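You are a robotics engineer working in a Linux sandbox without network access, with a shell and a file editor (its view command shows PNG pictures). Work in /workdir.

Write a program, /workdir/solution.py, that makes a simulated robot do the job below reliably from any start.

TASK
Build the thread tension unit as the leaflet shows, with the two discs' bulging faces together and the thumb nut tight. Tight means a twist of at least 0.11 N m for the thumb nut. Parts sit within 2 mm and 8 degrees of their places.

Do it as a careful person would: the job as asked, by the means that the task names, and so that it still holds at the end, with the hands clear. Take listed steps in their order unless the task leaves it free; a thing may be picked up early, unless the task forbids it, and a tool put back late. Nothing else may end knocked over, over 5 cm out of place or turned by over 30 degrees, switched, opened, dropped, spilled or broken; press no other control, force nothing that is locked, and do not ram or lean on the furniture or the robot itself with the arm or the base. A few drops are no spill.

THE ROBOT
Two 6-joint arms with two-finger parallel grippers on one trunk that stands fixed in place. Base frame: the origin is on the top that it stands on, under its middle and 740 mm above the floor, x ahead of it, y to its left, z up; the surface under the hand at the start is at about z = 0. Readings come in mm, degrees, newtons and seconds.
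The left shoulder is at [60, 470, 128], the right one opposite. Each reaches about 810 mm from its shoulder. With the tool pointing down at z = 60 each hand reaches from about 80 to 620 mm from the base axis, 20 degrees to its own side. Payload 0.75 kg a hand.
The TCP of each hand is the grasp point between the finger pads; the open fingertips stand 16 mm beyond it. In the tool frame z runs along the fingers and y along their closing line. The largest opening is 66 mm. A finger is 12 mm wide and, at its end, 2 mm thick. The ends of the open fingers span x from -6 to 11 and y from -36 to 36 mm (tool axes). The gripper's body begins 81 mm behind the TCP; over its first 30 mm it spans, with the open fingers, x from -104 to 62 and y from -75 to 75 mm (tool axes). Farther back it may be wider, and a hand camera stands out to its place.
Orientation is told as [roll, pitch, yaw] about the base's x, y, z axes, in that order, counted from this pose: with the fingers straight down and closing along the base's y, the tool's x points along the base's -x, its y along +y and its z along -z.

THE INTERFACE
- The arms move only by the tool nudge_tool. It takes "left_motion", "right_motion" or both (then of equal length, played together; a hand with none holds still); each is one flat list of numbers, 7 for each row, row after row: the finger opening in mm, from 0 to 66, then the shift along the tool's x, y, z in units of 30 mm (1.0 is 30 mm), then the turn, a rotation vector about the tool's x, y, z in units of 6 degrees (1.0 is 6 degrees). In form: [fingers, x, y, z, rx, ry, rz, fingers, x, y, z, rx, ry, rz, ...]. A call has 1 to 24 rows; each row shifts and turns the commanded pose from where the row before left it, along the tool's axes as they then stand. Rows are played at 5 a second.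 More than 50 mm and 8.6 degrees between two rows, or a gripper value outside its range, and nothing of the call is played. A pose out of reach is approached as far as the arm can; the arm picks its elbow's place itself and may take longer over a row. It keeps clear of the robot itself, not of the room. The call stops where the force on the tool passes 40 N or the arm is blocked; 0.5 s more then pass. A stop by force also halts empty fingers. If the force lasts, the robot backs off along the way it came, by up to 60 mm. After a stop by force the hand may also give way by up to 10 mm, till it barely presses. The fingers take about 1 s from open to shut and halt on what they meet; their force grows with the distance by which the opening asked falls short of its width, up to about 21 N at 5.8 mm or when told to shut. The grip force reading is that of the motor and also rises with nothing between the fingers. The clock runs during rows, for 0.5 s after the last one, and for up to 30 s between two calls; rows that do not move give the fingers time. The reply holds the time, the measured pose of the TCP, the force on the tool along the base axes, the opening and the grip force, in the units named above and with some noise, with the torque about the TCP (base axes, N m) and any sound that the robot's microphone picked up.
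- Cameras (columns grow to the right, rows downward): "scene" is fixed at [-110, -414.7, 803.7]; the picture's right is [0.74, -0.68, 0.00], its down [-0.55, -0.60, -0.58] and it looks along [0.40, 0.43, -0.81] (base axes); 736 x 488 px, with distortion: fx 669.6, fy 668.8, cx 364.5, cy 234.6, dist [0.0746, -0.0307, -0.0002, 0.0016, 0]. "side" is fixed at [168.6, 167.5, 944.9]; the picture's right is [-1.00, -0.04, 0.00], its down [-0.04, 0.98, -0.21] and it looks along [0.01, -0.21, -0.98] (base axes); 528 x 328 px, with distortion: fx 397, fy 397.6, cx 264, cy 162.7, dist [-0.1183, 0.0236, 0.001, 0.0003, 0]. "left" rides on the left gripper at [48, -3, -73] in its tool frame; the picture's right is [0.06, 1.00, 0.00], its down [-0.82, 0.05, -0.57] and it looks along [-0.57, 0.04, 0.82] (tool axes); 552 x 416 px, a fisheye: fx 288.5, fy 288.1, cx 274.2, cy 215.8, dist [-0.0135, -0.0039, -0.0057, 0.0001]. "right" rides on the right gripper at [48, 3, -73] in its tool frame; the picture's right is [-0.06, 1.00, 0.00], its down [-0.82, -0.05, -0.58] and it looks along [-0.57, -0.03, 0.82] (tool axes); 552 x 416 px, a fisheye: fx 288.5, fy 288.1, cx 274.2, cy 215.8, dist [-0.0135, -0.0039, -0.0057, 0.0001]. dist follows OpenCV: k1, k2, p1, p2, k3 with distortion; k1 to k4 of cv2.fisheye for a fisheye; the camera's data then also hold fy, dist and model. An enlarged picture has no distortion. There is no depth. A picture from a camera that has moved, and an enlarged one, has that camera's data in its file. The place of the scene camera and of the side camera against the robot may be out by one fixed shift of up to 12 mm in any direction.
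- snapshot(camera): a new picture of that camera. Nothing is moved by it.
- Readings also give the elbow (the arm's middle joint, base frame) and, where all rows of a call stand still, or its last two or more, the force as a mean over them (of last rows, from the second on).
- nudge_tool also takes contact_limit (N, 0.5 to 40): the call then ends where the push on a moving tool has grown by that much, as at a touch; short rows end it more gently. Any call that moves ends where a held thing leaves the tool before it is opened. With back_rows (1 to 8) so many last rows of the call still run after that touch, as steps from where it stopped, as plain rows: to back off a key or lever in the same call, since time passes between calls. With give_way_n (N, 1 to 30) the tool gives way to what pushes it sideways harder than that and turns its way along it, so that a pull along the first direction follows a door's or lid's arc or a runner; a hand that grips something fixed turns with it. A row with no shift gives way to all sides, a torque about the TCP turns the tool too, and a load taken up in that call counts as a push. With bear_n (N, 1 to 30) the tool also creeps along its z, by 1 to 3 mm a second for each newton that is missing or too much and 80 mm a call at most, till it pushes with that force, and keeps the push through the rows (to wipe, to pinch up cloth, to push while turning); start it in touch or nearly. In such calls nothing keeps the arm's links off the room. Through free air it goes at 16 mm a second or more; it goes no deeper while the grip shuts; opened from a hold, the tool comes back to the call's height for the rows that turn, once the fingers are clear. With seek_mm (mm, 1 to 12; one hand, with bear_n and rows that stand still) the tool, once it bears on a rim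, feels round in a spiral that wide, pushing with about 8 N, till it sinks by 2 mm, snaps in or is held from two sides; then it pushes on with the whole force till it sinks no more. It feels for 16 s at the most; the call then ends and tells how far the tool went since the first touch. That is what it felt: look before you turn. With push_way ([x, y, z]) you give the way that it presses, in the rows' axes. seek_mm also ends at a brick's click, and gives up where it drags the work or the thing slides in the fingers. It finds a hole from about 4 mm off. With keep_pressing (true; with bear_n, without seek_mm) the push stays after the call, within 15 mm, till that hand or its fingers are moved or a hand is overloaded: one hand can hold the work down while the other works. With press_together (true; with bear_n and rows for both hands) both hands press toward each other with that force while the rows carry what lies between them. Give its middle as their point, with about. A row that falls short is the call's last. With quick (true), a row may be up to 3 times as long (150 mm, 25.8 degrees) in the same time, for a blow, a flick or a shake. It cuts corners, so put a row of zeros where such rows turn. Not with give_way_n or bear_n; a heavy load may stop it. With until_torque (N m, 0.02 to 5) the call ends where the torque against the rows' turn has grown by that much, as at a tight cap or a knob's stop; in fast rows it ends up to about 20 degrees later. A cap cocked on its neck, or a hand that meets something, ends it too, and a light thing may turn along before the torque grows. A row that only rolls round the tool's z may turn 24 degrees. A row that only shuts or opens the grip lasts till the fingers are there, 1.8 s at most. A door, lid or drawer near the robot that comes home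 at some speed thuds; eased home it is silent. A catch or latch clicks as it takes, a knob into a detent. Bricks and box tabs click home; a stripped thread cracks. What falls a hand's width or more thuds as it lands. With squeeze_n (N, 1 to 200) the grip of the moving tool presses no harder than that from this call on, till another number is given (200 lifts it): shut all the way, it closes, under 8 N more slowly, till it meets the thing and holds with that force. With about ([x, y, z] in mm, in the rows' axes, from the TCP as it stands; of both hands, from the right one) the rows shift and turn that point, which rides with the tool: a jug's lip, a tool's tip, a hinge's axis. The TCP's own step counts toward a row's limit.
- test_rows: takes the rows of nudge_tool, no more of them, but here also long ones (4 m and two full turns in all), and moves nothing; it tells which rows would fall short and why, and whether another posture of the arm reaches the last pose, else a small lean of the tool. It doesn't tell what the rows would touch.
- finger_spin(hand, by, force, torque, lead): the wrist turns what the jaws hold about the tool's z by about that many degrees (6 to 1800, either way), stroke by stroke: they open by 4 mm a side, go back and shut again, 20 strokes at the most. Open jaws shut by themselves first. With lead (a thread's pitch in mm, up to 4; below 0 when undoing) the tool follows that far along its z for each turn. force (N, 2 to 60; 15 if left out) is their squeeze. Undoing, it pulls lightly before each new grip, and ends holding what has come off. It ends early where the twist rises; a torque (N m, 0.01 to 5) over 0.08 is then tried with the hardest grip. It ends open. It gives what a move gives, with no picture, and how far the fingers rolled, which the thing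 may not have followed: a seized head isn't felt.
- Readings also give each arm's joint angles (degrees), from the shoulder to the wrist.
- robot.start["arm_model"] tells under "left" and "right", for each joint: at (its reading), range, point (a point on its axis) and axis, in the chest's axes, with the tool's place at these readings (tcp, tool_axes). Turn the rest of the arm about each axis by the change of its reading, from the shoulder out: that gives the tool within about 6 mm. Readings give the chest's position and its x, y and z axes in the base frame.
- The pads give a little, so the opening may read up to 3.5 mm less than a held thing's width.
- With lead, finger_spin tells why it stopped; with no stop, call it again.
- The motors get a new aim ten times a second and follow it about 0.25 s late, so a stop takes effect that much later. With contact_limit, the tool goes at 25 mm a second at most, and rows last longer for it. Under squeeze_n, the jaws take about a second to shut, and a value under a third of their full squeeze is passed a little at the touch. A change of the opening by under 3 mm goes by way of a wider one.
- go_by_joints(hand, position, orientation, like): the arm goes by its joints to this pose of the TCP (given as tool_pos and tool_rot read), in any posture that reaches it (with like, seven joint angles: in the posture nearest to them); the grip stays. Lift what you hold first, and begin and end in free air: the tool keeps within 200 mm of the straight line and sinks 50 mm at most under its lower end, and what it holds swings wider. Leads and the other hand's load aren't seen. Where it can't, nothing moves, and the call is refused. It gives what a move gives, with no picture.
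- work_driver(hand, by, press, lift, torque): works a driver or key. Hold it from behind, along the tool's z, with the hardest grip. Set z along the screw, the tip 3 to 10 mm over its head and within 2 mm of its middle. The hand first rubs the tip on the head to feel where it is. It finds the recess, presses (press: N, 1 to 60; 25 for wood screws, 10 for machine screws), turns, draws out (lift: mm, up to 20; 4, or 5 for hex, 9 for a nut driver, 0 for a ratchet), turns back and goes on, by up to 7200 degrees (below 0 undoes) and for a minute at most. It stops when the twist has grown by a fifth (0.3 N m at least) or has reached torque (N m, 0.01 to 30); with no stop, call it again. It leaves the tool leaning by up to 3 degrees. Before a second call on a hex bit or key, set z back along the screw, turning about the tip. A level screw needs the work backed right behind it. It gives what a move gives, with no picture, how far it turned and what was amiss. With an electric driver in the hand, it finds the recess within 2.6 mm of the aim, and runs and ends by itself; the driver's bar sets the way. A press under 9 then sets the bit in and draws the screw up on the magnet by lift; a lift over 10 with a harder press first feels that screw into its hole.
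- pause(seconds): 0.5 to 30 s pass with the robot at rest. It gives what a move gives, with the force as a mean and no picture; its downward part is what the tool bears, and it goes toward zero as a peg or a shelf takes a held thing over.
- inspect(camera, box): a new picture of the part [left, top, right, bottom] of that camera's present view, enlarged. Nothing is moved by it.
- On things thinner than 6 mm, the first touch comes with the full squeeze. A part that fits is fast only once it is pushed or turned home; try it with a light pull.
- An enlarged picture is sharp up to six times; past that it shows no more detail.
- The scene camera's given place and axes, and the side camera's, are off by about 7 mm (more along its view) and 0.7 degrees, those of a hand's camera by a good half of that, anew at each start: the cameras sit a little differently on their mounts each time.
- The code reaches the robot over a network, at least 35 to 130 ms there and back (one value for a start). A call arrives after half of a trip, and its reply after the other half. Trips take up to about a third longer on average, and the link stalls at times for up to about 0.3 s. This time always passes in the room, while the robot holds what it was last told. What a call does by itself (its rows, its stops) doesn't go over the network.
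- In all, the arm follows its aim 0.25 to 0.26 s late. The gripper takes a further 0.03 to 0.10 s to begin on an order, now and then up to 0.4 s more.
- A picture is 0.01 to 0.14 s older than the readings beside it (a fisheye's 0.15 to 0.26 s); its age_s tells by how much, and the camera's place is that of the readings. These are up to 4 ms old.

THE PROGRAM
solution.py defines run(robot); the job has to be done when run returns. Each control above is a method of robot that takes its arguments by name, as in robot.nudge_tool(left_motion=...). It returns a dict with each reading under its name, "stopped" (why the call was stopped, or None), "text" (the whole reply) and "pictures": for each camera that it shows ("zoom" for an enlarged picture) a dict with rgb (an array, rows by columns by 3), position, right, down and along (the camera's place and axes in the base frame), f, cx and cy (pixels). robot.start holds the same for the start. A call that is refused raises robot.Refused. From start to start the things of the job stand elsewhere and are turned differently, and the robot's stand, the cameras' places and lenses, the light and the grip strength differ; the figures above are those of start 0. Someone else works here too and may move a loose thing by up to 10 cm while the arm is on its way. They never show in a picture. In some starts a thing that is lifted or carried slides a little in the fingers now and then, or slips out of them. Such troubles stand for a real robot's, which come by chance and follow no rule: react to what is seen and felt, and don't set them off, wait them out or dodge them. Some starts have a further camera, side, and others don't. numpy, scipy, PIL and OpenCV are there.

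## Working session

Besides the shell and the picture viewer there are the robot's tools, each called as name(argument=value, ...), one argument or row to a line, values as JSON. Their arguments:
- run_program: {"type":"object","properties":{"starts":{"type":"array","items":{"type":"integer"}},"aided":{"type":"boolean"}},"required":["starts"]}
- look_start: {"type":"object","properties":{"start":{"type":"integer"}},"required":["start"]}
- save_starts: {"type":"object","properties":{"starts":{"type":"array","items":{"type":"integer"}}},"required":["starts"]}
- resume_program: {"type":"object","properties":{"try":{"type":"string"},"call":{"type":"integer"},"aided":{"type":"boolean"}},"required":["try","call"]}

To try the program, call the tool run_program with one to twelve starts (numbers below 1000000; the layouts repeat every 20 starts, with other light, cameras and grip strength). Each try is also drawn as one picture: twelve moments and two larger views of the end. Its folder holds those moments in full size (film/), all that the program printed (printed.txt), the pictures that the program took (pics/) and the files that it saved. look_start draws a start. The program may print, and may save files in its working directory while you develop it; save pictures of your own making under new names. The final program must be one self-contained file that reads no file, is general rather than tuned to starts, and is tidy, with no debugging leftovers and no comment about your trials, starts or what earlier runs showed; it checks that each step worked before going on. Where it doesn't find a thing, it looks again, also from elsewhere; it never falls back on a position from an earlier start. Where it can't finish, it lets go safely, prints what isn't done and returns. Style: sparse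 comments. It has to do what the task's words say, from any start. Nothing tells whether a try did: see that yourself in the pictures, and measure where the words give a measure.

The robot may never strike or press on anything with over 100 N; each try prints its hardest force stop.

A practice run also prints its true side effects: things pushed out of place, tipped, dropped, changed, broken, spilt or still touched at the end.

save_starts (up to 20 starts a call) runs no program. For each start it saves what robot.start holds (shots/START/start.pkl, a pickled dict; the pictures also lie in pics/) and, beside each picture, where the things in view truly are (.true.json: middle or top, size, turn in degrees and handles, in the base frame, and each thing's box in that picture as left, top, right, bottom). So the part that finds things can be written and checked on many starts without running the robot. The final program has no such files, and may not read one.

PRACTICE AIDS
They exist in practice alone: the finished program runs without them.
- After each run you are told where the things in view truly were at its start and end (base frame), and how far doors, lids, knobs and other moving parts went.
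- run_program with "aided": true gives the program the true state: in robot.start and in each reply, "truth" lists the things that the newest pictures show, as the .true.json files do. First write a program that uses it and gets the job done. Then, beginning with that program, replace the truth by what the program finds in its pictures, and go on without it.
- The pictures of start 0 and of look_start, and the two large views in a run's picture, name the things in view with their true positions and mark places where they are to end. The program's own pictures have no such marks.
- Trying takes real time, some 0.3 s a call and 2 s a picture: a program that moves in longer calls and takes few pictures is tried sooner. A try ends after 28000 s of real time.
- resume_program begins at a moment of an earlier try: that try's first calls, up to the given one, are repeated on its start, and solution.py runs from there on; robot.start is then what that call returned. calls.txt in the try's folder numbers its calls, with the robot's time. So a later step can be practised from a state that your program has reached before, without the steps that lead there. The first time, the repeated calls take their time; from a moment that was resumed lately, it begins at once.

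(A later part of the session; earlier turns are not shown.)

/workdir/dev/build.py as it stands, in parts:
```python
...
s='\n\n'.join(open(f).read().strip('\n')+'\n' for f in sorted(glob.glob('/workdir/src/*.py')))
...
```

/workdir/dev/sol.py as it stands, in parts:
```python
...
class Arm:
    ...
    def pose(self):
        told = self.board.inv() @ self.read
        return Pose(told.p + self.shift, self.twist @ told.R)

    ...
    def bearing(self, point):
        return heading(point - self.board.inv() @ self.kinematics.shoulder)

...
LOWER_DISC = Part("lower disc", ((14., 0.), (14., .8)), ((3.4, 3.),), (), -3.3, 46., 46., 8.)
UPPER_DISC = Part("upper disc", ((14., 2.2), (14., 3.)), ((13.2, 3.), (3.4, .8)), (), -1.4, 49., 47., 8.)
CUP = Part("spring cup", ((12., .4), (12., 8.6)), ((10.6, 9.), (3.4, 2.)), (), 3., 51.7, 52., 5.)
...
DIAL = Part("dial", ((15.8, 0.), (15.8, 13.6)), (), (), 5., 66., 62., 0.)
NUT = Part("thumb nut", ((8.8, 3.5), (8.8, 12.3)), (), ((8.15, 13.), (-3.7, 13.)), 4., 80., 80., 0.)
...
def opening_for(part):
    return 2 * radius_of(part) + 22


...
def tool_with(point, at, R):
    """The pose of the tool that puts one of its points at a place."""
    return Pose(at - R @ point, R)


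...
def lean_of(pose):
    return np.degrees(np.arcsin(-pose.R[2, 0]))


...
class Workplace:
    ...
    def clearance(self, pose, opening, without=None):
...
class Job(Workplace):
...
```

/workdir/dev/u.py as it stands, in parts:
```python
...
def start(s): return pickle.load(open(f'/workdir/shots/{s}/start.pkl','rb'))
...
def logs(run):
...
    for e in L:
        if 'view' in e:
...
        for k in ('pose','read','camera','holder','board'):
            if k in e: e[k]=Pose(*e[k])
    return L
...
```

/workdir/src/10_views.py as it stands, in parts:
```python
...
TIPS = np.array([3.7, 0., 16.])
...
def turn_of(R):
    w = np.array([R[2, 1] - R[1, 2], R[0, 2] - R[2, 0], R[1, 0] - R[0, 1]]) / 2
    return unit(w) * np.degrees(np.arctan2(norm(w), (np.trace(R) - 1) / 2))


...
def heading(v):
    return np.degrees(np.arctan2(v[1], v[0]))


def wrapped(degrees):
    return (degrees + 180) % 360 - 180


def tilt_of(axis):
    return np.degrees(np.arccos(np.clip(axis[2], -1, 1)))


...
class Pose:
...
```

```bash
cd /workdir && cat src/30_parts.py src/50_search.py; cat dev/u.py dev/build.py
```

```text
# ---------------------------------------------------------------- parts

# Heights count from a part's underside. hull: its outline as (radius, height), from below. rings: further edges.
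# face: the edges of a plain top face (a negative radius for its hole). grip: where the fingertips hold it.
# seat: its height on the stud. ledge: what the fingertips must stay above there. peg: its height on a peg.
Part = namedtuple("Part", "name hull rings face grip seat ledge peg")
LOWER_DISC = Part("lower disc", ((14., 0.), (14., .8)), ((3.4, 3.),), (), -3.3, 46., 46., 8.)
UPPER_DISC = Part("upper disc", ((14., 2.2), (14., 3.)), ((13.2, 3.), (3.4, .8)), (), -1.4, 49., 47., 8.)
CUP = Part("spring cup", ((12., .4), (12., 8.6)), ((10.6, 9.), (3.4, 2.)), (), 3., 51.7, 52., 5.)
SPRING = Part("spring", ((8.2, .6), (8.1, 5.), (7.4, 11.), (5.95, 17.5)), (), (), 4., 54., 60.7, 0.)
WASHER = Part("stop washer", ((8.92, 0.), (8.92, 2.)), ((3.7, 2.),), (), -2.7, 72., 64., 8.)
DIAL = Part("dial", ((15.8, 0.), (15.8, 13.6)), (), (), 5., 66., 62., 0.)
NUT = Part("thumb nut", ((8.8, 3.5), (8.8, 12.3)), (), ((8.15, 13.), (-3.7, 13.)), 4., 80., 80., 0.)
PARTS = (LOWER_DISC, UPPER_DISC, CUP, SPRING, WASHER, DIAL, NUT)
SPRING_LYING = 103.


def radius_of(part):
    return max(r for r, _ in part.hull)


def height_of(part):
    return max(z for _, z in part.hull + part.rings + part.face)


def opening_for(part):
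    return 2 * radius_of(part) + 22


def kind_of(part):
    return LOWER_DISC if part is UPPER_DISC else part


def lies(place):
    return tilt_of(place.R[:, 2]) > 45


def middle_of(part, place):
    return place @ (UP * height_of(part) / 2)


def part_outline(part):
    def model(eye, view):
        finder, weight, hull = edge(), .3 if part.face else 1., np.array(part.hull)
        # Each band of the hull faces the eye up to some angle to either side; the outline runs between the bands.
        curves, limits = [], [180. * (eye[2] < hull[0, 1])]
        for (r, z), (next_r, next_z) in zip(hull, hull[1:]):
            cosine = (r - (r - next_r) / (next_z - z) * (eye[2] - z)) / (norm(eye[:2]) + 1e-6)
            limits.append(np.degrees(np.arccos(np.clip(cosine, -1, 1))))
            for side in (1, -1) if next_z - z > 3 and 5 < limits[-1] < 175 else ():
                O = turn(UP * (heading(eye) + side * limits[-1])) @ EX
                curves.append(line(O * r + UP * z, O * next_r + UP * next_z, int((next_z - z) / 2), O, finder, weight))
        limits.append(180. * (eye[2] > hull[-1, 1]))
        for k, (r, z) in enumerate(hull):
            arc = circle(r, z, int(5 * r), finder, weight, eye, sorted(limits[k:k + 2]))
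            curves.append(arc._replace(O=arc.O + UP * np.sign(z - hull[:, 1].mean()) * (k in (0, len(hull) - 1))))
        if eye[2] > height_of(part):
            curves += [circle(r, z, int(4 * r) + 12, finder) for r, z in part.rings]
            curves += [circle(r, z, int(5 * abs(r)) + 12, edge(innermost=True)) for r, z in part.face]
        return [c for c in curves if len(c.X)]
    return model


def differs(view, inner, outer):
    d = norm(inner - outer)
    return d / (d + 20)


def fit_part(view, part, guess, search, depth_doubt=2., tilt_doubt=.6):
    """Fits a part's outline, seeking it up to search (mm) across the line of sight."""
    local = view.seen_from(guess.inv() @ view.pose)
    ray = unit(UP * height_of(part) / 2 - local.pose.p)
    across = unit(np.cross(ray, local.pose.R[:, 1]))
    axes = np.array([across, np.cross(ray, across), ray])
    curves = part_outline(part)(local.pose.p, view)
    span = np.arange(-search, search + .01, .5)
    shift = best_shift(local, curves, grid(span, span, depth_doubt * np.array([-1.5, 0, 1.5])) @ axes, differs)
    fine = np.arange(-.5, .51, .25)
    shift = best_shift(local, curves, shift + grid(fine, fine, depth_doubt * np.linspace(-1, 1, 5)) @ axes, differs)
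    return fit_pose([view], part_outline(part), guess @ Pose(shift), np.repeat([3, tilt_doubt], 3), (5, 4, 3, 3))


def along_sight(view, part, place, z):
    """The place at another height at which a part would look the same."""
    ray = place + UP * height_of(part) * .7 - view.pose.p
    return place + ray * (z - place[2]) / ray[2]


def weighed(view, part, fit, z, doubt):
    """A part's size in the picture tells its height only roughly; this weighs that against a known height."""
    trust = doubt ** 2 / (doubt ** 2 + (180 / radius_of(part) ** 2) ** 2)
    return Pose(along_sight(view, part, fit.pose.p, z + trust * (fit.pose.p[2] - z)), fit.pose.R)


def disc_side(view, guess):
    """Which way a disc bulges: its hole lies above or below its rim."""
    return max((LOWER_DISC, UPPER_DISC), key=lambda disc: hole_share(view, disc, guess))


def hole_share(view, disc, guess):
    local = view.seen_from(fit_part(view, disc, guess, 6, 3.).pose.inv() @ view.pose)
    X, edges, normals, weights = match_edges(local, [circle(*disc.rings[-1], 60, edge(), 1., local.pose.p, (0, 80))], 5)
    return np.sum(weights * np.exp(-((local.project(X) - edges) * normals).sum(1) ** 2 / 2)) / max(len(X), 1)


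def blueness(view, colour):
    tint = chroma(colour) - view.mat
    return ramp(tint[..., 1] - tint[..., 0], .18, .3) * ramp(view.brightness(colour), -1.7, -1.3)


def spring_attitude(sights):
    """Whether the spring stands or which way it lies, from its blue patch in some (view, middle) pairs."""
    attitudes = [np.eye(3)] + [turn(UP * yaw) @ turn(EY * SPRING_LYING) for yaw in range(0, 360, 10)]
    body = np.vstack([circle(r, z, 24, None).X for r, z in SPRING.hull]) - UP * 9
    misfit = np.zeros(len(attitudes))
    for view, middle in sights:
        ray = unit(middle - view.pose.p)
        axes = np.array([unit(np.cross(ray, EX + EY)), unit(np.cross(ray, np.cross(ray, EX + EY)))])
        cells = grid(*2 * [np.arange(-22., 22, .4)])
        colour = sample(cv2.GaussianBlur(view.image, (0, 0), 1), view.project(middle + cells @ axes).reshape(110, 110, 2))
        blue = cv2.morphologyEx((blueness(view, colour) > .5).astype(np.uint8), cv2.MORPH_OPEN, np.ones((2, 2)))
        _, labels = cv2.connectedComponents(cv2.morphologyEx(blue, cv2.MORPH_CLOSE, np.ones((7, 7))))
        labels = labels.ravel()
        if not labels.any():
            continue
        patch = cells[labels == np.bincount(labels[labels > 0]).argmax()]
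        ways = circle(1, 0, 36, None).X[:, :2]
        for k, R in enumerate(attitudes):
            # How much farther the patch reaches than the body, each way; a shift and a common margin are let pass.
            extra = (patch @ ways.T).max(0) - (body @ R.T @ axes.T @ ways.T).max(0)
            misfit[k] += np.std(extra - ways @ (extra @ ways) / 18) ** 2
    # Seen end on, a lying spring looks much like a standing one, so the commoner case gets the benefit.
    misfit[0] -= .12 * len(sights)
    return attitudes[misfit.argmin()]
# ---------------------------------------------------------------- searching

Sighting = namedtuple("Sighting", "score part place view")
LOOKOUTS = [np.array([x, y, 150.]) for x, y in ((-30, 110), (-30, 280), (-150, 240), (90, 200), (-130, 80),
                                                (-30, -110), (-30, -280), (-150, -240), (90, -200), (-130, -80))]


def level(pose):
    return Pose([*pose.p[:2], 0.], turn(UP * heading(pose.R[:, 0])))


def top_view(view, xs, ys, z, frame=Pose()):
    """The picture laid on a level plane, and which of its cells are in view."""
    uv = view.project(frame @ grid(xs, ys, [z])).reshape(len(xs), len(ys), 2)
    return sample(view.image, uv), view.shows(uv)


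def find_board(view):
    """The board's pose in the frame of a view that shows most of it."""
    step, best = 4., (-np.inf, None)
    xs, ys = np.arange(-100., 700, step), np.arange(-640., 640, step)
    for yaw in np.arange(-40., 41, 2):
        frame = Pose(R=turn(UP * yaw))
        colour, seen = top_view(view, xs, ys, MAT_Z, frame)
        light = view.brightness(colour)
        vote = seen * np.where(view.off_mat(colour) < .07, light > -.5, -.5 * (light > .2))
        score = cv2.boxFilter(vote, -1, (int(2 * MAT_HALF[1] / step), int(2 * MAT_HALF[0] / step)), borderType=0)
        i, j = np.unravel_index(score.argmax(), score.shape)
        if score[i, j] > best[0]:
            best = score[i, j], frame @ Pose([xs[i] - MAT_CENTRE[0], ys[j] - MAT_CENTRE[1], 0])
    return fit_pose([view], mat_outline, best[1], [30, 30, 30, 2, 2, 3], (24, 20, 14, 10, 6, 4, 2))


def search_area():
    """The places on the table and the board where a part may lie."""
    X = grid(np.arange(-270., 271, 15), np.arange(-420., 421, 15), [0.])
    X[:, 2] = support_at(X)
    return X[gap_to_leaflet(X) > 0]


def tiles(view, places):
    """Overlapping boxes of a view that together show those of the places that it sees well."""
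    ray = places - view.pose.p
    uv = view.project(places)
    good = view.shows(uv, 2) & (-ray[:, 2] > .5 * norm(ray))
    if not good.any():
        return []
    side = min(view.f[0] * 260 / np.median(norm(ray[good])), view.size.min() - 1)
    uv, boxes, inner = uv[good], [], .4 * side
    corners = grid(*(np.linspace(0, n - 1 - side, 24) for n in view.size))
    at_border = np.c_[corners < 1, corners > view.size - 2 - side]
    low, high = corners + side / 2 - inner - side * at_border[:, :2], corners + side / 2 + inner + side * at_border[:, 2:]
    covers = np.all((uv >= low[:, None]) & (uv <= high[:, None]), -1)
    while covers.any():
        # The hardest place to cover goes first, which keeps the boxes few.
        options = covers.sum(0)
        able = covers[:, np.where(options > 0, options, np.inf).argmin()]
        k = (covers.sum(1) * able).argmax()
        if covers[k].sum() > 3:
            boxes.append((covers[k].sum(), [int(x) for x in (*corners[k], *(corners[k] + side))]))
        covers = covers & ~covers[k]
    return [box for _, box in sorted(boxes, reverse=True)]


def around(image, r, n=12):
    """The image shifted n ways, so that each cell gets the values on a circle round it."""
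    a = np.arange(n) * 2 * np.pi / n
    return np.stack([np.roll(image, (-round(r * np.cos(t)), -round(r * np.sin(t))), (0, 1)) for t in a])


def ring_mean(image, inner, outer):
    r = norm(grid(*2 * [np.arange(-int(outer), int(outer) + 1)])).reshape(2 * int(outer) + 1, -1)
    kernel = ((r >= inner) & (r <= outer)).astype(np.float32)
    return cv2.filter2D(image.astype(np.float32), -1, kernel / kernel.sum())


def likeness(view, colour):
    """For a top view with a cell to the mm: how much each cell looks like the middle of a part's top."""
    tint, light = chroma(colour) - view.mat, view.brightness(colour)
    red, blue = tint[..., 0], tint[..., 1]
    lit = ramp(light, -1.7, -1.3)
    steel = lit * ramp(red, .04, .08) * ramp(red, .3, .22) * ramp(np.abs(blue - .02), .2, .13)

    def spot(image, inner, outer, clear):
        return ring_mean(image, inner, outer) * (1 - ramp(ring_mean(image, clear, clear + 6), .15, .6))

    rim = norm(around(np.dstack([4 * tint, light]), 11.5, 16) - around(np.dstack([4 * tint, light]), 16.5, 16))
    black = ring_mean(light, 4, 7)
    digits = around(light, 11.5, 30) - black
    dial = (ring_mean(ramp(light, .05, -.25) * ramp(red, .03, .07) * ramp(blue, -.1, -.03), 4, 7)
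            * ramp(digits.reshape(6, 5, *light.shape).max(1), .2, .6).prod(0) * ramp(np.sort(digits, 0)[7], .7, .4)
            * ramp(np.abs(around(light, 6) - black).mean(0), .3, .15))
    face = around(light, 6)
    nut = (ring_mean(steel, 4.5, 7) * ramp(face.min(0) - ring_mean(light, 0, 1.5), .1, .7)
           * ramp(face.std(0), .3, .12) * ramp(face.mean(0), -.9, -.55) * ramp(cv2.dilate(dial, np.ones((9, 9))), .6, .2))
    disc = (ring_mean(steel, 6, 12) * np.mean(ramp(rim, .15, .45), 0) ** 2 * ramp(ring_mean(light, 6, 12), -.5, -.2)
            * ramp(cv2.dilate(dial, np.ones((15, 15))), .6, .2))
    return {LOWER_DISC: disc * (1 - ramp(ring_mean(steel, 17, 21), .5, 1.5)), DIAL: dial, NUT: nut,
            CUP: spot(lit * ramp(blue, -.45, -.65) * ramp(red, .85, .7), 4, 11, 18),
            WASHER: spot(lit * ramp(red, .45, .65) * ramp(blue, -.45, -.3), 4, 8.5, 13),
            SPRING: spot(blueness(view, colour), 0, 8, 17)}


def find_parts(view, area, holder):
    """What a view shows of the parts within an area (low and high corner)."""
    xs, ys = (np.arange(low - 25, high + 25, .5) for low, high in zip(*area))
    colour, seen = top_view(view, xs[:len(xs) // 2 * 2], ys[:len(ys) // 2 * 2], 20.)
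    colour = cv2.resize(colour, None, fx=.5, fy=.5, interpolation=cv2.INTER_AREA)
    seen = cv2.erode(seen[::2, ::2].astype(np.uint8), np.ones((33, 33)), borderValue=0)
    stud = view.on_plane(view.project(holder @ grid([0.], [0.], np.arange(FLANGE_Z, STUD_TOP, 4))), 20.)
    found = []
    for part, score in likeness(view, colour).items():
        score = cv2.GaussianBlur(score.astype(np.float32), (0, 0), .7) * seen
        for i, j in np.argwhere((score > .25) & (score == cv2.dilate(score, np.ones((21, 21))))):
            X = np.array([xs[2 * i] + .25, ys[2 * j] + .25, 20.])
            place = rests_for(view, part, X - UP * height_of(part) * (1 if part in (DIAL, NUT) else .5))[0]
            if norm(stud - X).min() > 17 and gap_to_leaflet(place) > 0:
                outline = 1. if part is SPRING else ramp(fit_part(view, part, Pose(place), 3, 1.).share, .25, .6)
                found.append(Sighting(score[i, j] * outline, part, place, view))
    return [sighting for sighting in found if sighting.score > .25]


def allot(parts, sightings, refuted):
    """Gives each part its best sighting, the surest first."""
    options, chosen = [], {}
    for part in parts:
        for s in sightings:
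            if s.part is kind_of(part) and not any(p is part and norm(place - s.place) < 10 for p, place in refuted):
                side = hole_share(s.view, part, Pose(s.place)) if s.part is LOWER_DISC else 0.
                options.append((s.score + .3 * side, part, s))
    for _, part, s in sorted(options, key=first, reverse=True):
        if s.score > .4 and part not in chosen and all(norm((s.place - o.place)[:2]) > 14 for o in chosen.values()):
            chosen[part] = s
    return chosen


def area_of(view, places):
    X = places[view.shows(view.project(places), 0)]
    return X.min(0)[:2] - 10, X.max(0)[:2] + 10


def find_holder(view):
    """The holder's pose, from the top of its block, in a view of the whole board."""
    step, best = 2., (-np.inf, None)
    span = np.arange(-200., 200, step)
    for yaw in np.arange(-90., 90, 6):
        frame = Pose(R=turn(UP * yaw))
        colour, seen = top_view(view, span, span, BLOCK_Z[1] - 6, frame)
        tint = chroma(colour) - view.mat
        block = seen * ramp(tint[..., 1] - tint[..., 0], .03, .1) * ramp(tint[..., 1], .08, .13)
        inner, outer = (cv2.boxFilter(block, -1, (int(BLOCK_HALF[1] + k), int(BLOCK_HALF[0] + k)), normalize=False,
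                                      borderType=0) for k in (2, 22))
        score = 2 * inner - outer
        i, j = np.unravel_index(score.argmax(), score.shape)
        if score[i, j] > best[0]:
            best = score[i, j], frame @ Pose([span[i], span[j], 0])
    return best[1] if best[0] > .3 * np.prod(BLOCK_HALF) else None
import sys,pickle,json,glob,os; sys.path.insert(0,'/workdir/dev')
os.environ['OMP_NUM_THREADS']='1'
from sol import *
from v0 import save
np.set_printoptions(precision=2, suppress=True, linewidth=200)
def start(s): return pickle.load(open(f'/workdir/shots/{s}/start.pkl','rb'))
def truth(s): return json.load(open(f'/workdir/shots/{s}/pics/000_scene.true.json'))['things']
def rd(r,h):
    a=r[h+'_tool_rot']; return Pose(r[h+'_tool_pos'],turn(UP*a[2])@turn(EY*a[1])@turn(EX*a[0])@TOOL_DOWN)
def draw(v,X,scale=1,im=None,col=(255,0,255),rad=10):
    if im is None: im=cv2.resize(v.image.astype(np.uint8),None,fx=scale,fy=scale,interpolation=cv2.INTER_CUBIC)
    for u in (v.project(np.asarray(X).reshape(-1,3))+.5)*scale-.5:
        if np.all(np.abs(u)<1e4): cv2.circle(im,(int(round(u[0]*16)),int(round(u[1]*16))),rad,col,-1,cv2.LINE_AA,4)
    return im
def label(im,t,y=14): cv2.putText(im,t,(3,y),0,.45,(0,0,0),3); cv2.putText(im,t,(3,y),0,.45,(255,255,0),1); return im
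def pts(curves): return np.vstack([c.X for c in curves])
def logs(run):
    L=pickle.load(open(glob.glob(f'/workdir/runs/{run}/log.pkl')[0],'rb'))
    for e in L:
        if 'view' in e:
            v=View.__new__(View); v.__dict__.update(e['view']); v.image=(cv2.imdecode(v.image,1) if v.image.ndim<3 else v.image).astype(np.float32); v.pose=Pose(*v.pose); e['v']=v
        for k in ('pose','read','camera','holder','board'):
            if k in e: e[k]=Pose(*e[k])
    return L
def sheet(ims,cols,w,out='/workdir/v/a.png'):
    ims=[cv2.resize(i,(w,int(i.shape[0]*w/i.shape[1])),interpolation=cv2.INTER_AREA) for i in ims]; h=max(i.shape[0] for i in ims)
    S=np.zeros((h*((len(ims)+cols-1)//cols),w*cols,3),np.uint8)
    for k,i in enumerate(ims): S[k//cols*h:k//cols*h+i.shape[0],k%cols*w:k%cols*w+w]=i
    cv2.imwrite(out,S[...,::-1])
import sys,glob
s='\n\n'.join(open(f).read().strip('\n')+'\n' for f in sorted(glob.glob('/workdir/src/*.py')))
open('/workdir/dev/sol.py','w').write(s)
for f in sys.argv[1:]: s+='\n\n'+open(f).read()
open('/workdir/solution.py','w').write(s)
```

```bash
cd /workdir && cat > dev/xj.py <<'EOF'
import pickle, time, builtins, traceback
np.set_printoptions(precision=2, suppress=True, linewidth=200)
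LOG=[]; CTX={'part':'','step':''}
TRACE=open('trace.txt','w')
def say(*a): builtins.print(*a,file=TRACE); TRACE.flush()
def print(*a): builtins.print(*a); say('PRINT',*a)
NAMES={LOWER_DISC:'tension disc',UPPER_DISC:'tension disc',CUP:'spring cup',SPRING:'beehive spring',WASHER:'stop washer',DIAL:'numbered dial',NUT:'thumb nut'}
def pk(P): return (P.p.copy(),P.R.copy())
def keep(v,**kw):
    w=copy.copy(v); w.image=cv2.imencode('.png',v.image.astype(np.uint8))[1]; w.pose=pk(v.pose); v.index=len(LOG)
    LOG.append(dict(view=w.__dict__,call=JOB.robot.n,**CTX,**kw)); return v
class Spy:
    def __init__(s,robot): s.robot=robot; s.start=robot.start; s.Refused=robot.Refused; s.t=0; s.truth=robot.start.get('truth'); s.n=0
    def __getattr__(s,name):
        def call(**kw):
            r=getattr(s.robot,name)(**kw); s.n+=1; s.t=r.get('t',s.t); s.last=r
            if r.get('truth'): s.truth=r['truth']
            if r.get('stopped'): say('    STOP',name,r['stopped'][:110])
            for k in r:
                if 'sound' in k and r[k]: say('    SOUND',r[k])
            return r
        return call
def wrap(cls,name,after=None,step=False):
    f=getattr(cls,name)
    def g(*a,**k):
        old=CTX['step']
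        if step: CTX['step']=name; say('  >',name,'call',JOB.robot.n,'t %.0f'%JOB.robot.t)
        try: r=f(*a,**k)
        finally: CTX['step']=old
        if after: after(r,*a,**k)
        return r
    setattr(cls,name,g)
def true_of(name):
    return [(np.round(t.get('middle',t.get('top')),1).tolist(),t.get('turn')) for t in (JOB.robot.truth or []) if name in t['name']]
def armpic(kind): return lambda v,A: keep(v,kind=kind,side=A.side,pose=pk(A.pose),read=pk(A.read),camera=pk(A.camera),op=A.opening,truth=A.robot.truth,holder=pk(JOB.holder),board=pk(A.board),t=A.robot.t)
wrap(Arm,'picture',armpic('wide')); wrap(Arm,'close_up',armpic('near'))
wrap(Workplace,'enlarged',lambda v,J,cam,*a: keep(v,kind='tile',side=cam,truth=J.robot.truth,holder=pk(J.holder),board=pk(J.board)))
wrap(Arm,'land',lambda r,A,*a,**k: say('    land',r))
wrap(Arm,'dip',lambda r,A,d: say('    dip %.1f tips'%d,A.pose@TIPS-JOB.holder.p))
wrap(Arm,'slide',lambda r,A,p,**k: say('    slide miss',A.pose.p-p.p,'op',A.opening))
wrap(Arm,'mean_twist',lambda r,A: say('    twist %.3f op %.1f'%(r,A.opening)))
wrap(Workplace,'sight',lambda f,J,A,*a: say('    sight %.2f n%d'%(f.share,f.count),'shift',A.shift,turn_of(A.twist),'sd',f.sd))
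wrap(Workplace,'sight_holder',lambda ok,J,A,*a: say('    holder',ok,J.holder.p[:2],'%.1f'%heading(J.holder.R[:,0]),'z %.2f'%A.shift[2],turn_of(A.twist)))
wrap(Workplace,'plan',lambda r,J,part,tips: CTX['step']!='set_down' and say('   plan',r[0].side,'roll %.0f lean %.0f'%(wrapped(heading(-r[1][:,0])-r[0].bearing(tips)),lean_of(Pose(R=r[1]))),r[2],'room %.0f'%J.clearance(tool_with(TIPS,tips,r[1]),opening_for(part),part)))
wrap(Workplace,'survey',lambda r,J,*a: say('   found',J.holder.p[:2],{p.name:(np.round(s.place).tolist(),round(float(s.score),2)) for p,s in J.sightings.items()}),step=True)
wrap(Workplace,'calibrate',step=True)
for n in ('hover','recognise','grasp','stand_up','align','thread','set_down','screw_on','recover','leave'): wrap(Job,n,step=True)
wrap(Job,'is_seated',lambda r,*a: say('   seated',r),step=True)
wrap(Job,'spin',lambda r,J,A,w: say('   spin free',r,'wrist %.0f'%A.wrist))
wrap(Job,'wrench',lambda r,J,A: say('   wrench %.3f'%r))
wrap(Job,'see_nut',lambda r,J,A,n: say('   nut',r,'true',true_of('thumb nut'),'holder',true_of('holder')))
_fp=fit_part
def fit_part(view,part,guess,search,*a,**k):
    f=_fp(view,part,guess,search,*a,**k)
    if sys._getframe(1).f_code.co_name in ('find_parts','hole_share'): return f
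    say('    fit#%d %s %.2f'%(view.index,CTX['step'],f.share),'at',f.pose.p-JOB.holder.p,'d',f.pose.p-guess.p,'tilt %.1f'%tilt_of(f.pose.R[:,2]))
    LOG[view.index].setdefault('fits',[]).append(dict(name=part.name,guess=pk(guess),search=search,pose=pk(f.pose),share=f.share,cam=pk(view.pose))); return f
import sys
_ff=find_fingertips
def find_fingertips(v,op):
    f=_ff(v,op); say('    tips',f.pose.p,'%.2f'%f.share); return f
_m=Job.mount
def mount(J,part):
    CTX['part']=part.name; say('==',part.name,'t',J.robot.t,'call',J.robot.n,'at',J.places.get(part,Pose()).p); return _m(J,part)
Job.mount=mount
_init=Job.__init__
def init(J,robot):
    global JOB
    JOB=J; _init(J,robot)
Job.__init__=init
_run=run
def run(robot):
    t0=time.time()
    try: _run(Spy(robot))
    except Exception: say(traceback.format_exc()); builtins.print(traceback.format_exc()[-400:])
    finally:
        pickle.dump(LOG,open('log.pkl','wb')); print('left',len(JOB.loose),'pics',len(LOG),'t %.0f'%JOB.robot.t,'real %.0f'%(time.time()-t0))
EOF
python3 dev/build.py dev/xj.py; python3 -c "
import json; d=json.load(open('shots/0/pics/000_scene.true.json')); print(d['things'][:4])"
```

```text
[{'name': 'tension disc', 'centre': [170.0, -175.0, 21.0], 'size': [28.0, 28.0, 3.0], 'yaw': -90.0, 'tilt': 0, 'foot_top_z': [19.0, 22.0], 'box': [385, 349, 408, 370]}, {'name': 'tension disc', 'centre': [160.0, 145.0, 21.0], 'size': [28.0, 28.0, 3.0], 'yaw': -90.0, 'tilt': 180, 'foot_top_z': [19.0, 22.0], 'box': [228, 205, 248, 220]}, {'name': 'spring cup', 'centre': [225.0, -100.0, 21.0], 'size': [24.0, 24.0, 9.0], 'yaw': -90.0, 'tilt': 0, 'foot_top_z': [16.0, 25.0], 'box': [378, 285, 396, 305]}, {'name': 'beehive spring', 'centre': [74.0, 76.0, 9.0], 'size': [17.0, 17.0, 18.0], 'yaw': -148.0, 'tilt': 0, 'foot_top_z':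 [0.0, 18.0], 'box': [212, 275, 226, 290]}]
```

```bash
cd /workdir && python3 - <<'EOF'
s=open('dev/xj.py').read()
s=s.replace("""return [(np.round(t.get('middle',t.get('top')),1).tolist(),t.get('turn')) for t in (JOB.robot.truth or []) if name in t['name']]""",
"""T=JOB.robot.truth or []
    if isinstance(T,dict): T=T.get('things',[])
    return [(t.get('centre'),t.get('yaw'),t.get('tilt')) for t in T if name in t['name']]""")
open('dev/xj.py','w').write(s)
EOF
python3 dev/build.py dev/xj.py; python3 - <<'EOF'
import sys; sys.path.insert(0,'dev')
from u import *
L=logs('018_start3'); print(type(L[-1]['truth']), [ (t['name']) for t in L[-1]['truth']])
EOF
```

```text
<class 'list'> ['tension disc', 'tension disc', 'spring cup', 'beehive spring', 'stop washer', 'numbered dial', 'thumb nut', 'tension stud holder', 'tension unit job board', 'tension unit leaflet']
```

run_program(
  starts=[0,2,4,6,7,9],
  aided=true,
)

```text
start 0: the program ran to its end; ended at 353 s after 265 calls; force stops 6, the hardest at 50 N; side effects: none; picture: runs/020_start0/film.png
truly, at the start (base frame, mm): tension disc middle [170.0, -175.0, 21.0], turned -90.0 degrees; tension disc middle [160.0, 145.0, 21.0], turned -90.0 degrees; spring cup middle [225.0, -100.0, 21.0], turned -90.0 degrees; beehive spring middle [74.0, 76.0, 9.0], turned -148.0 degrees; stop washer middle [270.0, -185.0, 20.0], turned -90.0 degrees; numbered dial middle [299.0, 223.0, 18.0], turned 26.0 degrees; thumb nut middle [314.0, 161.0, 18.0], turned 36.0 degrees; tension stud holder middle [220.0, 20.0, 51.0], turned -90.0 degrees; tension unit job board middle [245.0, 20.0, 13.0], turned -90.0 degrees; tension unit leaflet middle [515.0, 20.0, 133.0], turned -90.0 degrees
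truly, at the end (base frame, mm): tension disc middle [220.0, 19.0, 48.0], turned -96.0 degrees; tension disc middle [247.0, 31.0, 35.0], turned -63.0 degrees; spring cup middle [222.0, 19.0, 54.0], turned -89.0 degrees; beehive spring middle [74.0, 76.0, 9.0], turned -148.0 degrees; stop washer middle [271.0, -186.0, 20.0], turned -90.0 degrees; numbered dial middle [300.0, 222.0, 18.0], turned 26.0 degrees; thumb nut middle [315.0, 160.0, 18.0], turned 36.0 degrees; white mailer left lid wing middle [243.0, -794.0, 2.0], turned to 0.0 degrees (shut 90.0, open 0.0); white mailer left inner wall middle [83.0, -716.0, 2.0], turned to 0.0 degrees (shut 90.0, open 0.0); white mailer left back ear middle [162.0, -782.0, 2.0], turned to 0.0 degrees (shut 90.0, open 0.0); white mailer left wall top middle [83.0, -745.0, 2.0], turned to 0.0 degrees (shut 90.0, open 0.0)
truly, parts that move: white mailer left lid wing turns from 90 (shut) to 0 (open) degrees: 0 at the start, 0 to 0 on the way, 0 at the end; white mailer left inner wall turns from 90 (shut) to 0 (open) degrees: 0 at the start, 0 to 0 on the way, 0 at the end; white mailer left back ear turns from 90 (shut) to 0 (open) degrees: 0 at the start, 0 to 0 on the way, 0 at the end; white mailer left wall top turns from 90 (shut) to 0 (open) degrees: 0 at the start, 0 to 0 on the way, 0 at the end
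Once more, as the lower disc did not go over the stud.
Once more, as the left arm was stopped: stopped in row 7 (left hand): the force on the tool passed its limit at 42 N (the readings are from after the stop); the commanded pose is now the measured one.
Once more, as the left arm was stopped: stopped in row 7 (left hand): the force on the tool passed its limit at 46 N (the readings are from after the stop); the commanded pose is now the measured one.
Once more, as the left arm was stopped: stopped in row 7 (left hand): the force on the tool passed its limit at 45 N (the readings are from after the stop); the commanded pose is now the measured one.
Once more, as the left arm was stopped: stopped in row 7 (left hand): the force on the tool passed its limit at 50 N (the readings are from after the stop); the commanded pose is now the measured one.
Once more, as the left arm was stopped: stopped in row 6 (left hand): the force on the tool passed its limit at 45 N (the readings are from after the stop); the commanded pose is now the measured one.
Stopped, as the left arm was stopped: stopped in row 7 (left hand): the force on the tool passed its limit at 45 N (the readings are from after the stop); the commanded pose is now the measured one.
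Not done: spring, stop washer, dial, thumb nut
left 4 pics 145 t 352 real 673

start 2: the program ran to its end; ended at 628 s after 445 calls; force stops 0; side effects: none; picture: runs/020_start2/film.png
truly, at the start (base frame, mm): tension disc middle [170.0, -125.0, 21.0], turned -90.0 degrees; tension disc middle [160.0, 195.0, 21.0], turned -90.0 degrees; spring cup middle [225.0, -50.0, 21.0], turned -90.0 degrees; beehive spring middle [315.0, -11.0, 20.0], turned -160.0 degrees; stop washer middle [270.0, -135.0, 20.0], turned -90.0 degrees; numbered dial middle [226.0, 349.0, 18.0], turned -76.0 degrees; thumb nut middle [286.0, 193.0, 18.0], turned -171.0 degrees; tension stud holder middle [220.0, 70.0, 51.0], turned -90.0 degrees; tension unit leaflet middle [512.0, 33.0, 133.0], turned -91.0 degrees; tension unit job board middle [245.0, 70.0, 13.0], turned -90.0 degrees
truly, at the end (base frame, mm): tension disc middle [219.0, 71.0, 48.0], turned -91.0 degrees; tension disc middle [220.0, 71.0, 50.0], turned -89.0 degrees; spring cup middle [220.0, 71.0, 56.0], turned -89.0 degrees; stop washer middle [220.0, 72.0, 73.0], turned -85.0 degrees; numbered dial middle [220.0, 71.0, 73.0], turned -121.0 degrees; thumb nut middle [220.0, 71.0, 86.0], turned -48.0 degrees; white mailer left lid wing middle [243.0, -744.0, 2.0], turned to 0.0 degrees (shut 90.0, open 0.0); white mailer left back ear middle [162.0, -732.0, 2.0], turned to 0.0 degrees (shut 90.0, open 0.0); white mailer left inner wall middle [83.0, -666.0, 2.0], turned to 0.0 degrees (shut 90.0, open 0.0); white mailer left wall top middle [83.0, -695.0, 2.0], turned to 0.0 degrees (shut 90.0, open 0.0); white mailer left outer wall middle [83.0, -725.0, 2.0], turned to -0.0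 degrees (shut 90.0, open 0.0); white mailer tuck flap middle [317.0, -835.0, 2.0], turned to -0.0 degrees (shut 90.0, open 0.0)
truly, parts that move: white mailer left lid wing turns from 90 (shut) to 0 (open) degrees: 0 at the start, 0 to 0 on the way, 0 at the end; white mailer left back ear turns from 90 (shut) to 0 (open) degrees: 0 at the start, 0 to 0 on the way, 0 at the end; white mailer left inner wall turns from 90 (shut) to 0 (open) degrees: 0 at the start, 0 to 0 on the way, 0 at the end; white mailer tuck flap turns from 90 (shut) to 0 (open) degrees: -0 at the start, -0 to -0 on the way, -0 at the end; white mailer left outer wall turns from 90 (shut) to 0 (open) degrees: -0 at the start, -0 to -0 on the way, -0 at the end; white mailer left wall top turns from 90 (shut) to 0 (open) degrees: 0 at the start, 0 to 0 on the way, 0 at the end
Once more, as the thumb nut is not where it was seen.
The thumb nut took a twist of 0.10 N m, which is not tight.
left 0 pics 106 t 628 real 1221

start 4: the program ran to its end; ended at 599 s after 408 calls; force stops 0; side effects: none; picture: runs/020_start4/film.png
truly, at the start (base frame, mm): tension disc middle [220.0, -125.0, 21.0], turned -90.0 degrees; tension disc middle [210.0, 195.0, 21.0], turned -90.0 degrees; spring cup middle [275.0, -50.0, 21.0], turned -90.0 degrees; beehive spring middle [208.0, 87.0, 20.0], turned 156.0 degrees; stop washer middle [320.0, -135.0, 20.0], turned -90.0 degrees; numbered dial middle [280.0, 227.0, 18.0], turned 6.0 degrees; thumb nut middle [395.0, 179.0, 18.0], turned 51.0 degrees; tension stud holder middle [270.0, 70.0, 51.0], turned -90.0 degrees; tension unit job board middle [295.0, 70.0, 13.0], turned -90.0 degrees; tension unit leaflet middle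 [562.0, 81.0, 133.0], turned -90.0 degrees
truly, at the end (base frame, mm): tension disc middle [254.0, 71.0, 48.0], turned -103.0 degrees; tension disc middle [254.0, 72.0, 50.0], turned -112.0 degrees; spring cup middle [254.0, 72.0, 56.0], turned -107.0 degrees; numbered dial middle [254.0, 72.0, 73.0], turned -43.0 degrees; thumb nut middle [254.0, 72.0, 86.0], turned 148.0 degrees; white mailer left lid wing middle [293.0, -744.0, 2.0], turned to 0.0 degrees (shut 90.0, open 0.0); white mailer left inner wall middle [133.0, -666.0, 2.0], turned to 0.0 degrees (shut 90.0, open 0.0); white mailer left back ear middle [212.0, -732.0, 2.0], turned to 0.0 degrees (shut 90.0, open 0.0); white mailer left wall top middle [133.0, -695.0, 2.0], turned to 0.0 degrees (shut 90.0, open 0.0); white mailer left outer wall middle [133.0, -725.0, 2.0], turned to -0.0 degrees (shut 90.0, open 0.0); white mailer lid middle [292.0, -835.0, 2.0], turned to -0.0 degrees (shut 90.0, open 0.0); white mailer tuck flap middle [367.0, -835.0, 2.0], turned to -0.0 degrees (shut 90.0, open 0.0); tension stud holder middle [254.0, 72.0, 51.0], turned -111.0 degrees; white mailer left front ear middle [53.0, -732.0, 2.0], turned to -0.0 degrees (shut 90.0, open 0.0); white mailer back wall middle [213.0, -835.0, 2.0], turned to -0.0 degrees (shut 90.0, open 0.0); tension unit job board middle [295.0, 70.0, 13.0], turned -90.0 degrees
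truly, parts that move: white mailer left lid wing turns from 90 (shut) to 0 (open) degrees: 0 at the start, 0 to 0 on the way, 0 at the end; white mailer left inner wall turns from 90 (shut) to 0 (open) degrees: 0 at the start, 0 to 0 on the way, 0 at the end; white mailer left back ear turns from 90 (shut) to 0 (open) degrees: 0 at the start, 0 to 0 on the way, 0 at the end; white mailer left wall top turns from 90 (shut) to 0 (open) degrees: 0 at the start, 0 to 0 on the way, 0 at the end; white mailer left outer wall turns from 90 (shut) to 0 (open) degrees: -0 at the start, -0 to -0 on the way, -0 at the end; white mailer tuck flap turns from 90 (shut) to 0 (open) degrees: -0 at the start, -0 to -0 on the way, -0 at the end; white mailer lid turns from 90 (shut) to 0 (open) degrees: -0 at the start, -0 to -0 on the way, -0 at the end; white mailer left front ear turns from 90 (shut) to 0 (open) degrees: -0 at the start, -0 to -0 on the way, -0 at the end
Once more, as the lower disc did not go over the stud.
Once more, as the stop washer did not go over the stud.
The thumb nut took a twist of 0.16 N m.
left 0 pics 97 t 599 real 1190

start 6: the program ran to its end; ended at 706 s after 484 calls; force stops 0; side effects: none; picture: runs/020_start6/film.png
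truly, at the start (base frame, mm): tension disc middle [170.0, -175.0, 21.0], turned -90.0 degrees; tension disc middle [160.0, 145.0, 21.0], turned -90.0 degrees; spring cup middle [225.0, -100.0, 21.0], turned -90.0 degrees; beehive spring middle [255.0, 284.0, 20.0], turned -128.0 degrees; stop washer middle [270.0, -185.0, 20.0], turned -90.0 degrees; numbered dial middle [290.0, 182.0, 18.0], turned 135.0 degrees; thumb nut middle [177.0, 239.0, 18.0], turned -104.0 degrees; tension unit leaflet middle [515.0, 20.0, 133.0], turned -90.0 degrees; tension stud holder middle [220.0, 20.0, 51.0], turned -90.0 degrees; tension unit job board middle [245.0, 20.0, 13.0], turned -90.0 degrees
truly, at the end (base frame, mm): tension disc middle [212.0, 24.0, 48.0], turned -100.0 degrees; tension disc middle [212.0, 24.0, 50.0], turned -98.0 degrees; spring cup middle [212.0, 25.0, 56.0], turned -97.0 degrees; numbered dial middle [212.0, 24.0, 73.0], turned 90.0 degrees; thumb nut middle [212.0, 24.0, 86.0], turned -26.0 degrees; white mailer left lid wing middle [243.0, -794.0, 2.0], turned to 0.0 degrees (shut 90.0, open 0.0); white mailer left back ear middle [162.0, -782.0, 2.0], turned to 0.0 degrees (shut 90.0, open 0.0); white mailer left inner wall middle [83.0, -716.0, 2.0], turned to 0.0 degrees (shut 90.0, open 0.0); white mailer left wall top middle [83.0, -745.0, 2.0], turned to 0.0 degrees (shut 90.0, open 0.0)
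truly, parts that move: white mailer left lid wing turns from 90 (shut) to 0 (open) degrees: 0 at the start, 0 to 0 on the way, 0 at the end; white mailer left inner wall turns from 90 (shut) to 0 (open) degrees: 0 at the start, 0 to 0 on the way, 0 at the end; white mailer left wall top turns from 90 (shut) to 0 (open) degrees: 0 at the start, 0 to 0 on the way, 0 at the end; white mailer left back ear turns from 90 (shut) to 0 (open) degrees: 0 at the start, 0 to 0 on the way, 0 at the end
The thumb nut took a twist of 0.12 N m.
left 0 pics 95 t 706 real 1315

start 7: the program ran to its end; ended at 295 s after 250 calls; force stops 0; side effects: none; picture: runs/020_start7/film.png
truly, at the start (base frame, mm): tension disc middle [270.0, -125.0, 21.0], turned -90.0 degrees; tension disc middle [260.0, 195.0, 21.0], turned -90.0 degrees; spring cup middle [325.0, -50.0, 21.0], turned -90.0 degrees; beehive spring middle [162.0, 229.0, 7.0], turned 100.0 degrees; stop washer middle [370.0, -135.0, 20.0], turned -90.0 degrees; numbered dial middle [430.0, -24.0, 18.0], turned -92.0 degrees; thumb nut middle [145.0, 0.0, 7.0], turned 63.0 degrees; tension stud holder middle [320.0, 70.0, 51.0], turned -90.0 degrees; tension unit job board middle [345.0, 70.0, 13.0], turned -90.0 degrees; tension unit leaflet middle [619.0, 59.0, 133.0], turned -89.0 degrees
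truly, at the end (base frame, mm): tension disc middle [320.0, 70.0, 48.0], turned -84.0 degrees; tension disc middle [320.0, 69.0, 51.0], turned -92.0 degrees; spring cup middle [320.0, 70.0, 57.0], turned -84.0 degrees; beehive spring middle [216.0, 282.0, 19.0], turned -100.0 degrees; stop washer middle [370.0, -135.0, 20.0], turned -90.0 degrees; numbered dial middle [430.0, -24.0, 18.0], turned -92.0 degrees; thumb nut middle [145.0, 0.0, 7.0], turned 63.0 degrees; white mailer left inner wall middle [183.0, -666.0, 2.0], turned to 0.0 degrees (shut 90.0, open 0.0); white mailer left wall top middle [183.0, -695.0, 2.0], turned to 0.0 degrees (shut 90.0, open 0.0); white mailer left back ear middle [262.0, -732.0, 2.0], turned to 0.0 degrees (shut 90.0, open 0.0); white mailer left lid wing middle [343.0, -744.0, 2.0], turned to 0.0 degrees (shut 90.0, open 0.0); white mailer left outer wall middle [183.0, -725.0, 2.0], turned to -0.0 degrees (shut 90.0, open 0.0); white mailer left front ear middle [103.0, -732.0, 2.0], turned to -0.0 degrees (shut 90.0, open 0.0); white mailer lid middle [342.0, -835.0, 2.0], turned to -0.0 degrees (shut 90.0, open 0.0)
truly, parts that move: white mailer left inner wall turns from 90 (shut) to 0 (open) degrees: 0 at the start, 0 to 0 on the way, 0 at the end; white mailer left wall top turns from 90 (shut) to 0 (open) degrees: 0 at the start, 0 to 0 on the way, 0 at the end; white mailer left back ear turns from 90 (shut) to 0 (open) degrees: 0 at the start, 0 to 0 on the way, 0 at the end; white mailer left lid wing turns from 90 (shut) to 0 (open) degrees: 0 at the start, 0 to 0 on the way, 0 at the end; white mailer left outer wall turns from 90 (shut) to 0 (open) degrees: -0 at the start, -0 to -0 on the way, -0 at the end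; white mailer left front ear turns from 90 (shut) to 0 (open) degrees: -0 at the start, -0 to -0 on the way, -0 at the end; white mailer lid turns from 90 (shut) to 0 (open) degrees: -0 at the start, -0 to -0 on the way, -0 at the end; white mailer back wall turns from 90 (shut) to 0 (open) degrees: -0 at the start, -0 to -0 on the way, -0 at the end
Once more, as the lower disc did not go over the stud.
Once more, as the spring is not where it was seen.
Once more, as no hand can get at the lying spring.
Once more, as no hand can get at the lying spring.
Once more, as no hand can get at the lying spring.
Once more, as no hand can get at the lying spring.
Stopped, as no hand can get at the lying spring.
Not done: spring, stop washer, dial, thumb nut
left 4 pics 143 t 295 real 548

start 9: the program ran to its end; ended at 257 s after 191 calls; force stops 6, the hardest at 46 N; side effects: none; picture: runs/020_start9/film.png
truly, at the start (base frame, mm): tension disc middle [170.0, -125.0, 21.0], turned -90.0 degrees; tension disc middle [160.0, 195.0, 21.0], turned -90.0 degrees; spring cup middle [225.0, -50.0, 21.0], turned -90.0 degrees; beehive spring middle [80.0, 185.0, 9.0], turned 110.0 degrees; stop washer middle [270.0, -135.0, 20.0], turned -90.0 degrees; numbered dial middle [104.0, 230.0, 18.0], turned 126.0 degrees; thumb nut middle [286.0, -29.0, 18.0], turned -19.0 degrees; tension unit leaflet middle [509.0, 99.0, 133.0], turned -90.0 degrees; tension stud holder middle [220.0, 70.0, 51.0], turned -90.0 degrees; tension unit job board middle [245.0, 70.0, 13.0], turned -90.0 degrees
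truly, at the end (base frame, mm): tension disc middle [220.0, 70.0, 48.0], turned -90.0 degrees; tension disc middle [220.0, 70.0, 51.0], turned -89.0 degrees; spring cup middle [220.0, 70.0, 57.0], turned -86.0 degrees; beehive spring middle [80.0, 185.0, 9.0], turned 110.0 degrees; stop washer middle [270.0, -135.0, 20.0], turned -90.0 degrees; numbered dial middle [104.0, 230.0, 18.0], turned 126.0 degrees; thumb nut middle [286.0, -29.0, 18.0], turned -19.0 degrees; white mailer left lid wing middle [243.0, -744.0, 2.0], turned to 0.0 degrees (shut 90.0, open 0.0); white mailer left back ear middle [162.0, -732.0, 2.0], turned to 0.0 degrees (shut 90.0, open 0.0); white mailer left inner wall middle [83.0, -666.0, 2.0], turned to 0.0 degrees (shut 90.0, open 0.0); white mailer left wall top middle [83.0, -695.0, 2.0], turned to 0.0 degrees (shut 90.0, open 0.0); white mailer left outer wall middle [83.0, -725.0, 2.0], turned to -0.0 degrees (shut 90.0, open 0.0); tension unit leaflet middle [509.0, 99.0, 133.0], turned -90.0 degrees; white mailer tuck flap middle [317.0, -835.0, 2.0], turned to -0.0 degrees (shut 90.0, open 0.0)
truly, parts that move: white mailer left lid wing turns from 90 (shut) to 0 (open) degrees: 0 at the start, 0 to 0 on the way, 0 at the end; white mailer left back ear turns from 90 (shut) to 0 (open) degrees: 0 at the start, 0 to 0 on the way, 0 at the end; white mailer left inner wall turns from 90 (shut) to 0 (open) degrees: 0 at the start, 0 to 0 on the way, 0 at the end; white mailer left wall top turns from 90 (shut) to 0 (open) degrees: 0 at the start, 0 to 0 on the way, 0 at the end; white mailer left outer wall turns from 90 (shut) to 0 (open) degrees: -0 at the start, -0 to -0 on the way, -0 at the end; white mailer tuck flap turns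 from 90 (shut) to 0 (open) degrees: -0 at the start, -0 to -0 on the way, -0 at the end
Once more, as the left arm was stopped: stopped in row 7 (left hand): the force on the tool passed its limit at 42 N (the readings are from after the stop); the commanded pose is now the measured one.
Once more, as the left arm was stopped: stopped in row 6 (left hand): the force on the tool passed its limit at 46 N (the readings are from after the stop); the commanded pose is now the measured one.
Once more, as the left arm was stopped: stopped in row 7 (left hand): the force on the tool passed its limit at 44 N (the readings are from after the stop); the commanded pose is now the measured one.
Once more, as the left arm was stopped: stopped in row 7 (left hand): the force on the tool passed its limit at 44 N (the readings are from after the stop); the commanded pose is now the measured one.
Once more, as the left arm was stopped: stopped in row 7 (left hand): the force on the tool passed its limit at 44 N (the readings are from after the stop); the commanded pose is now the measured one.
Stopped, as the left arm was stopped: stopped in row 6 (left hand): the force on the tool passed its limit at 43 N (the readings are from after the stop); the commanded pose is now the measured one.
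Not done: spring, stop washer, dial, thumb nut
left 4 pics 94 t 257 real 498
```

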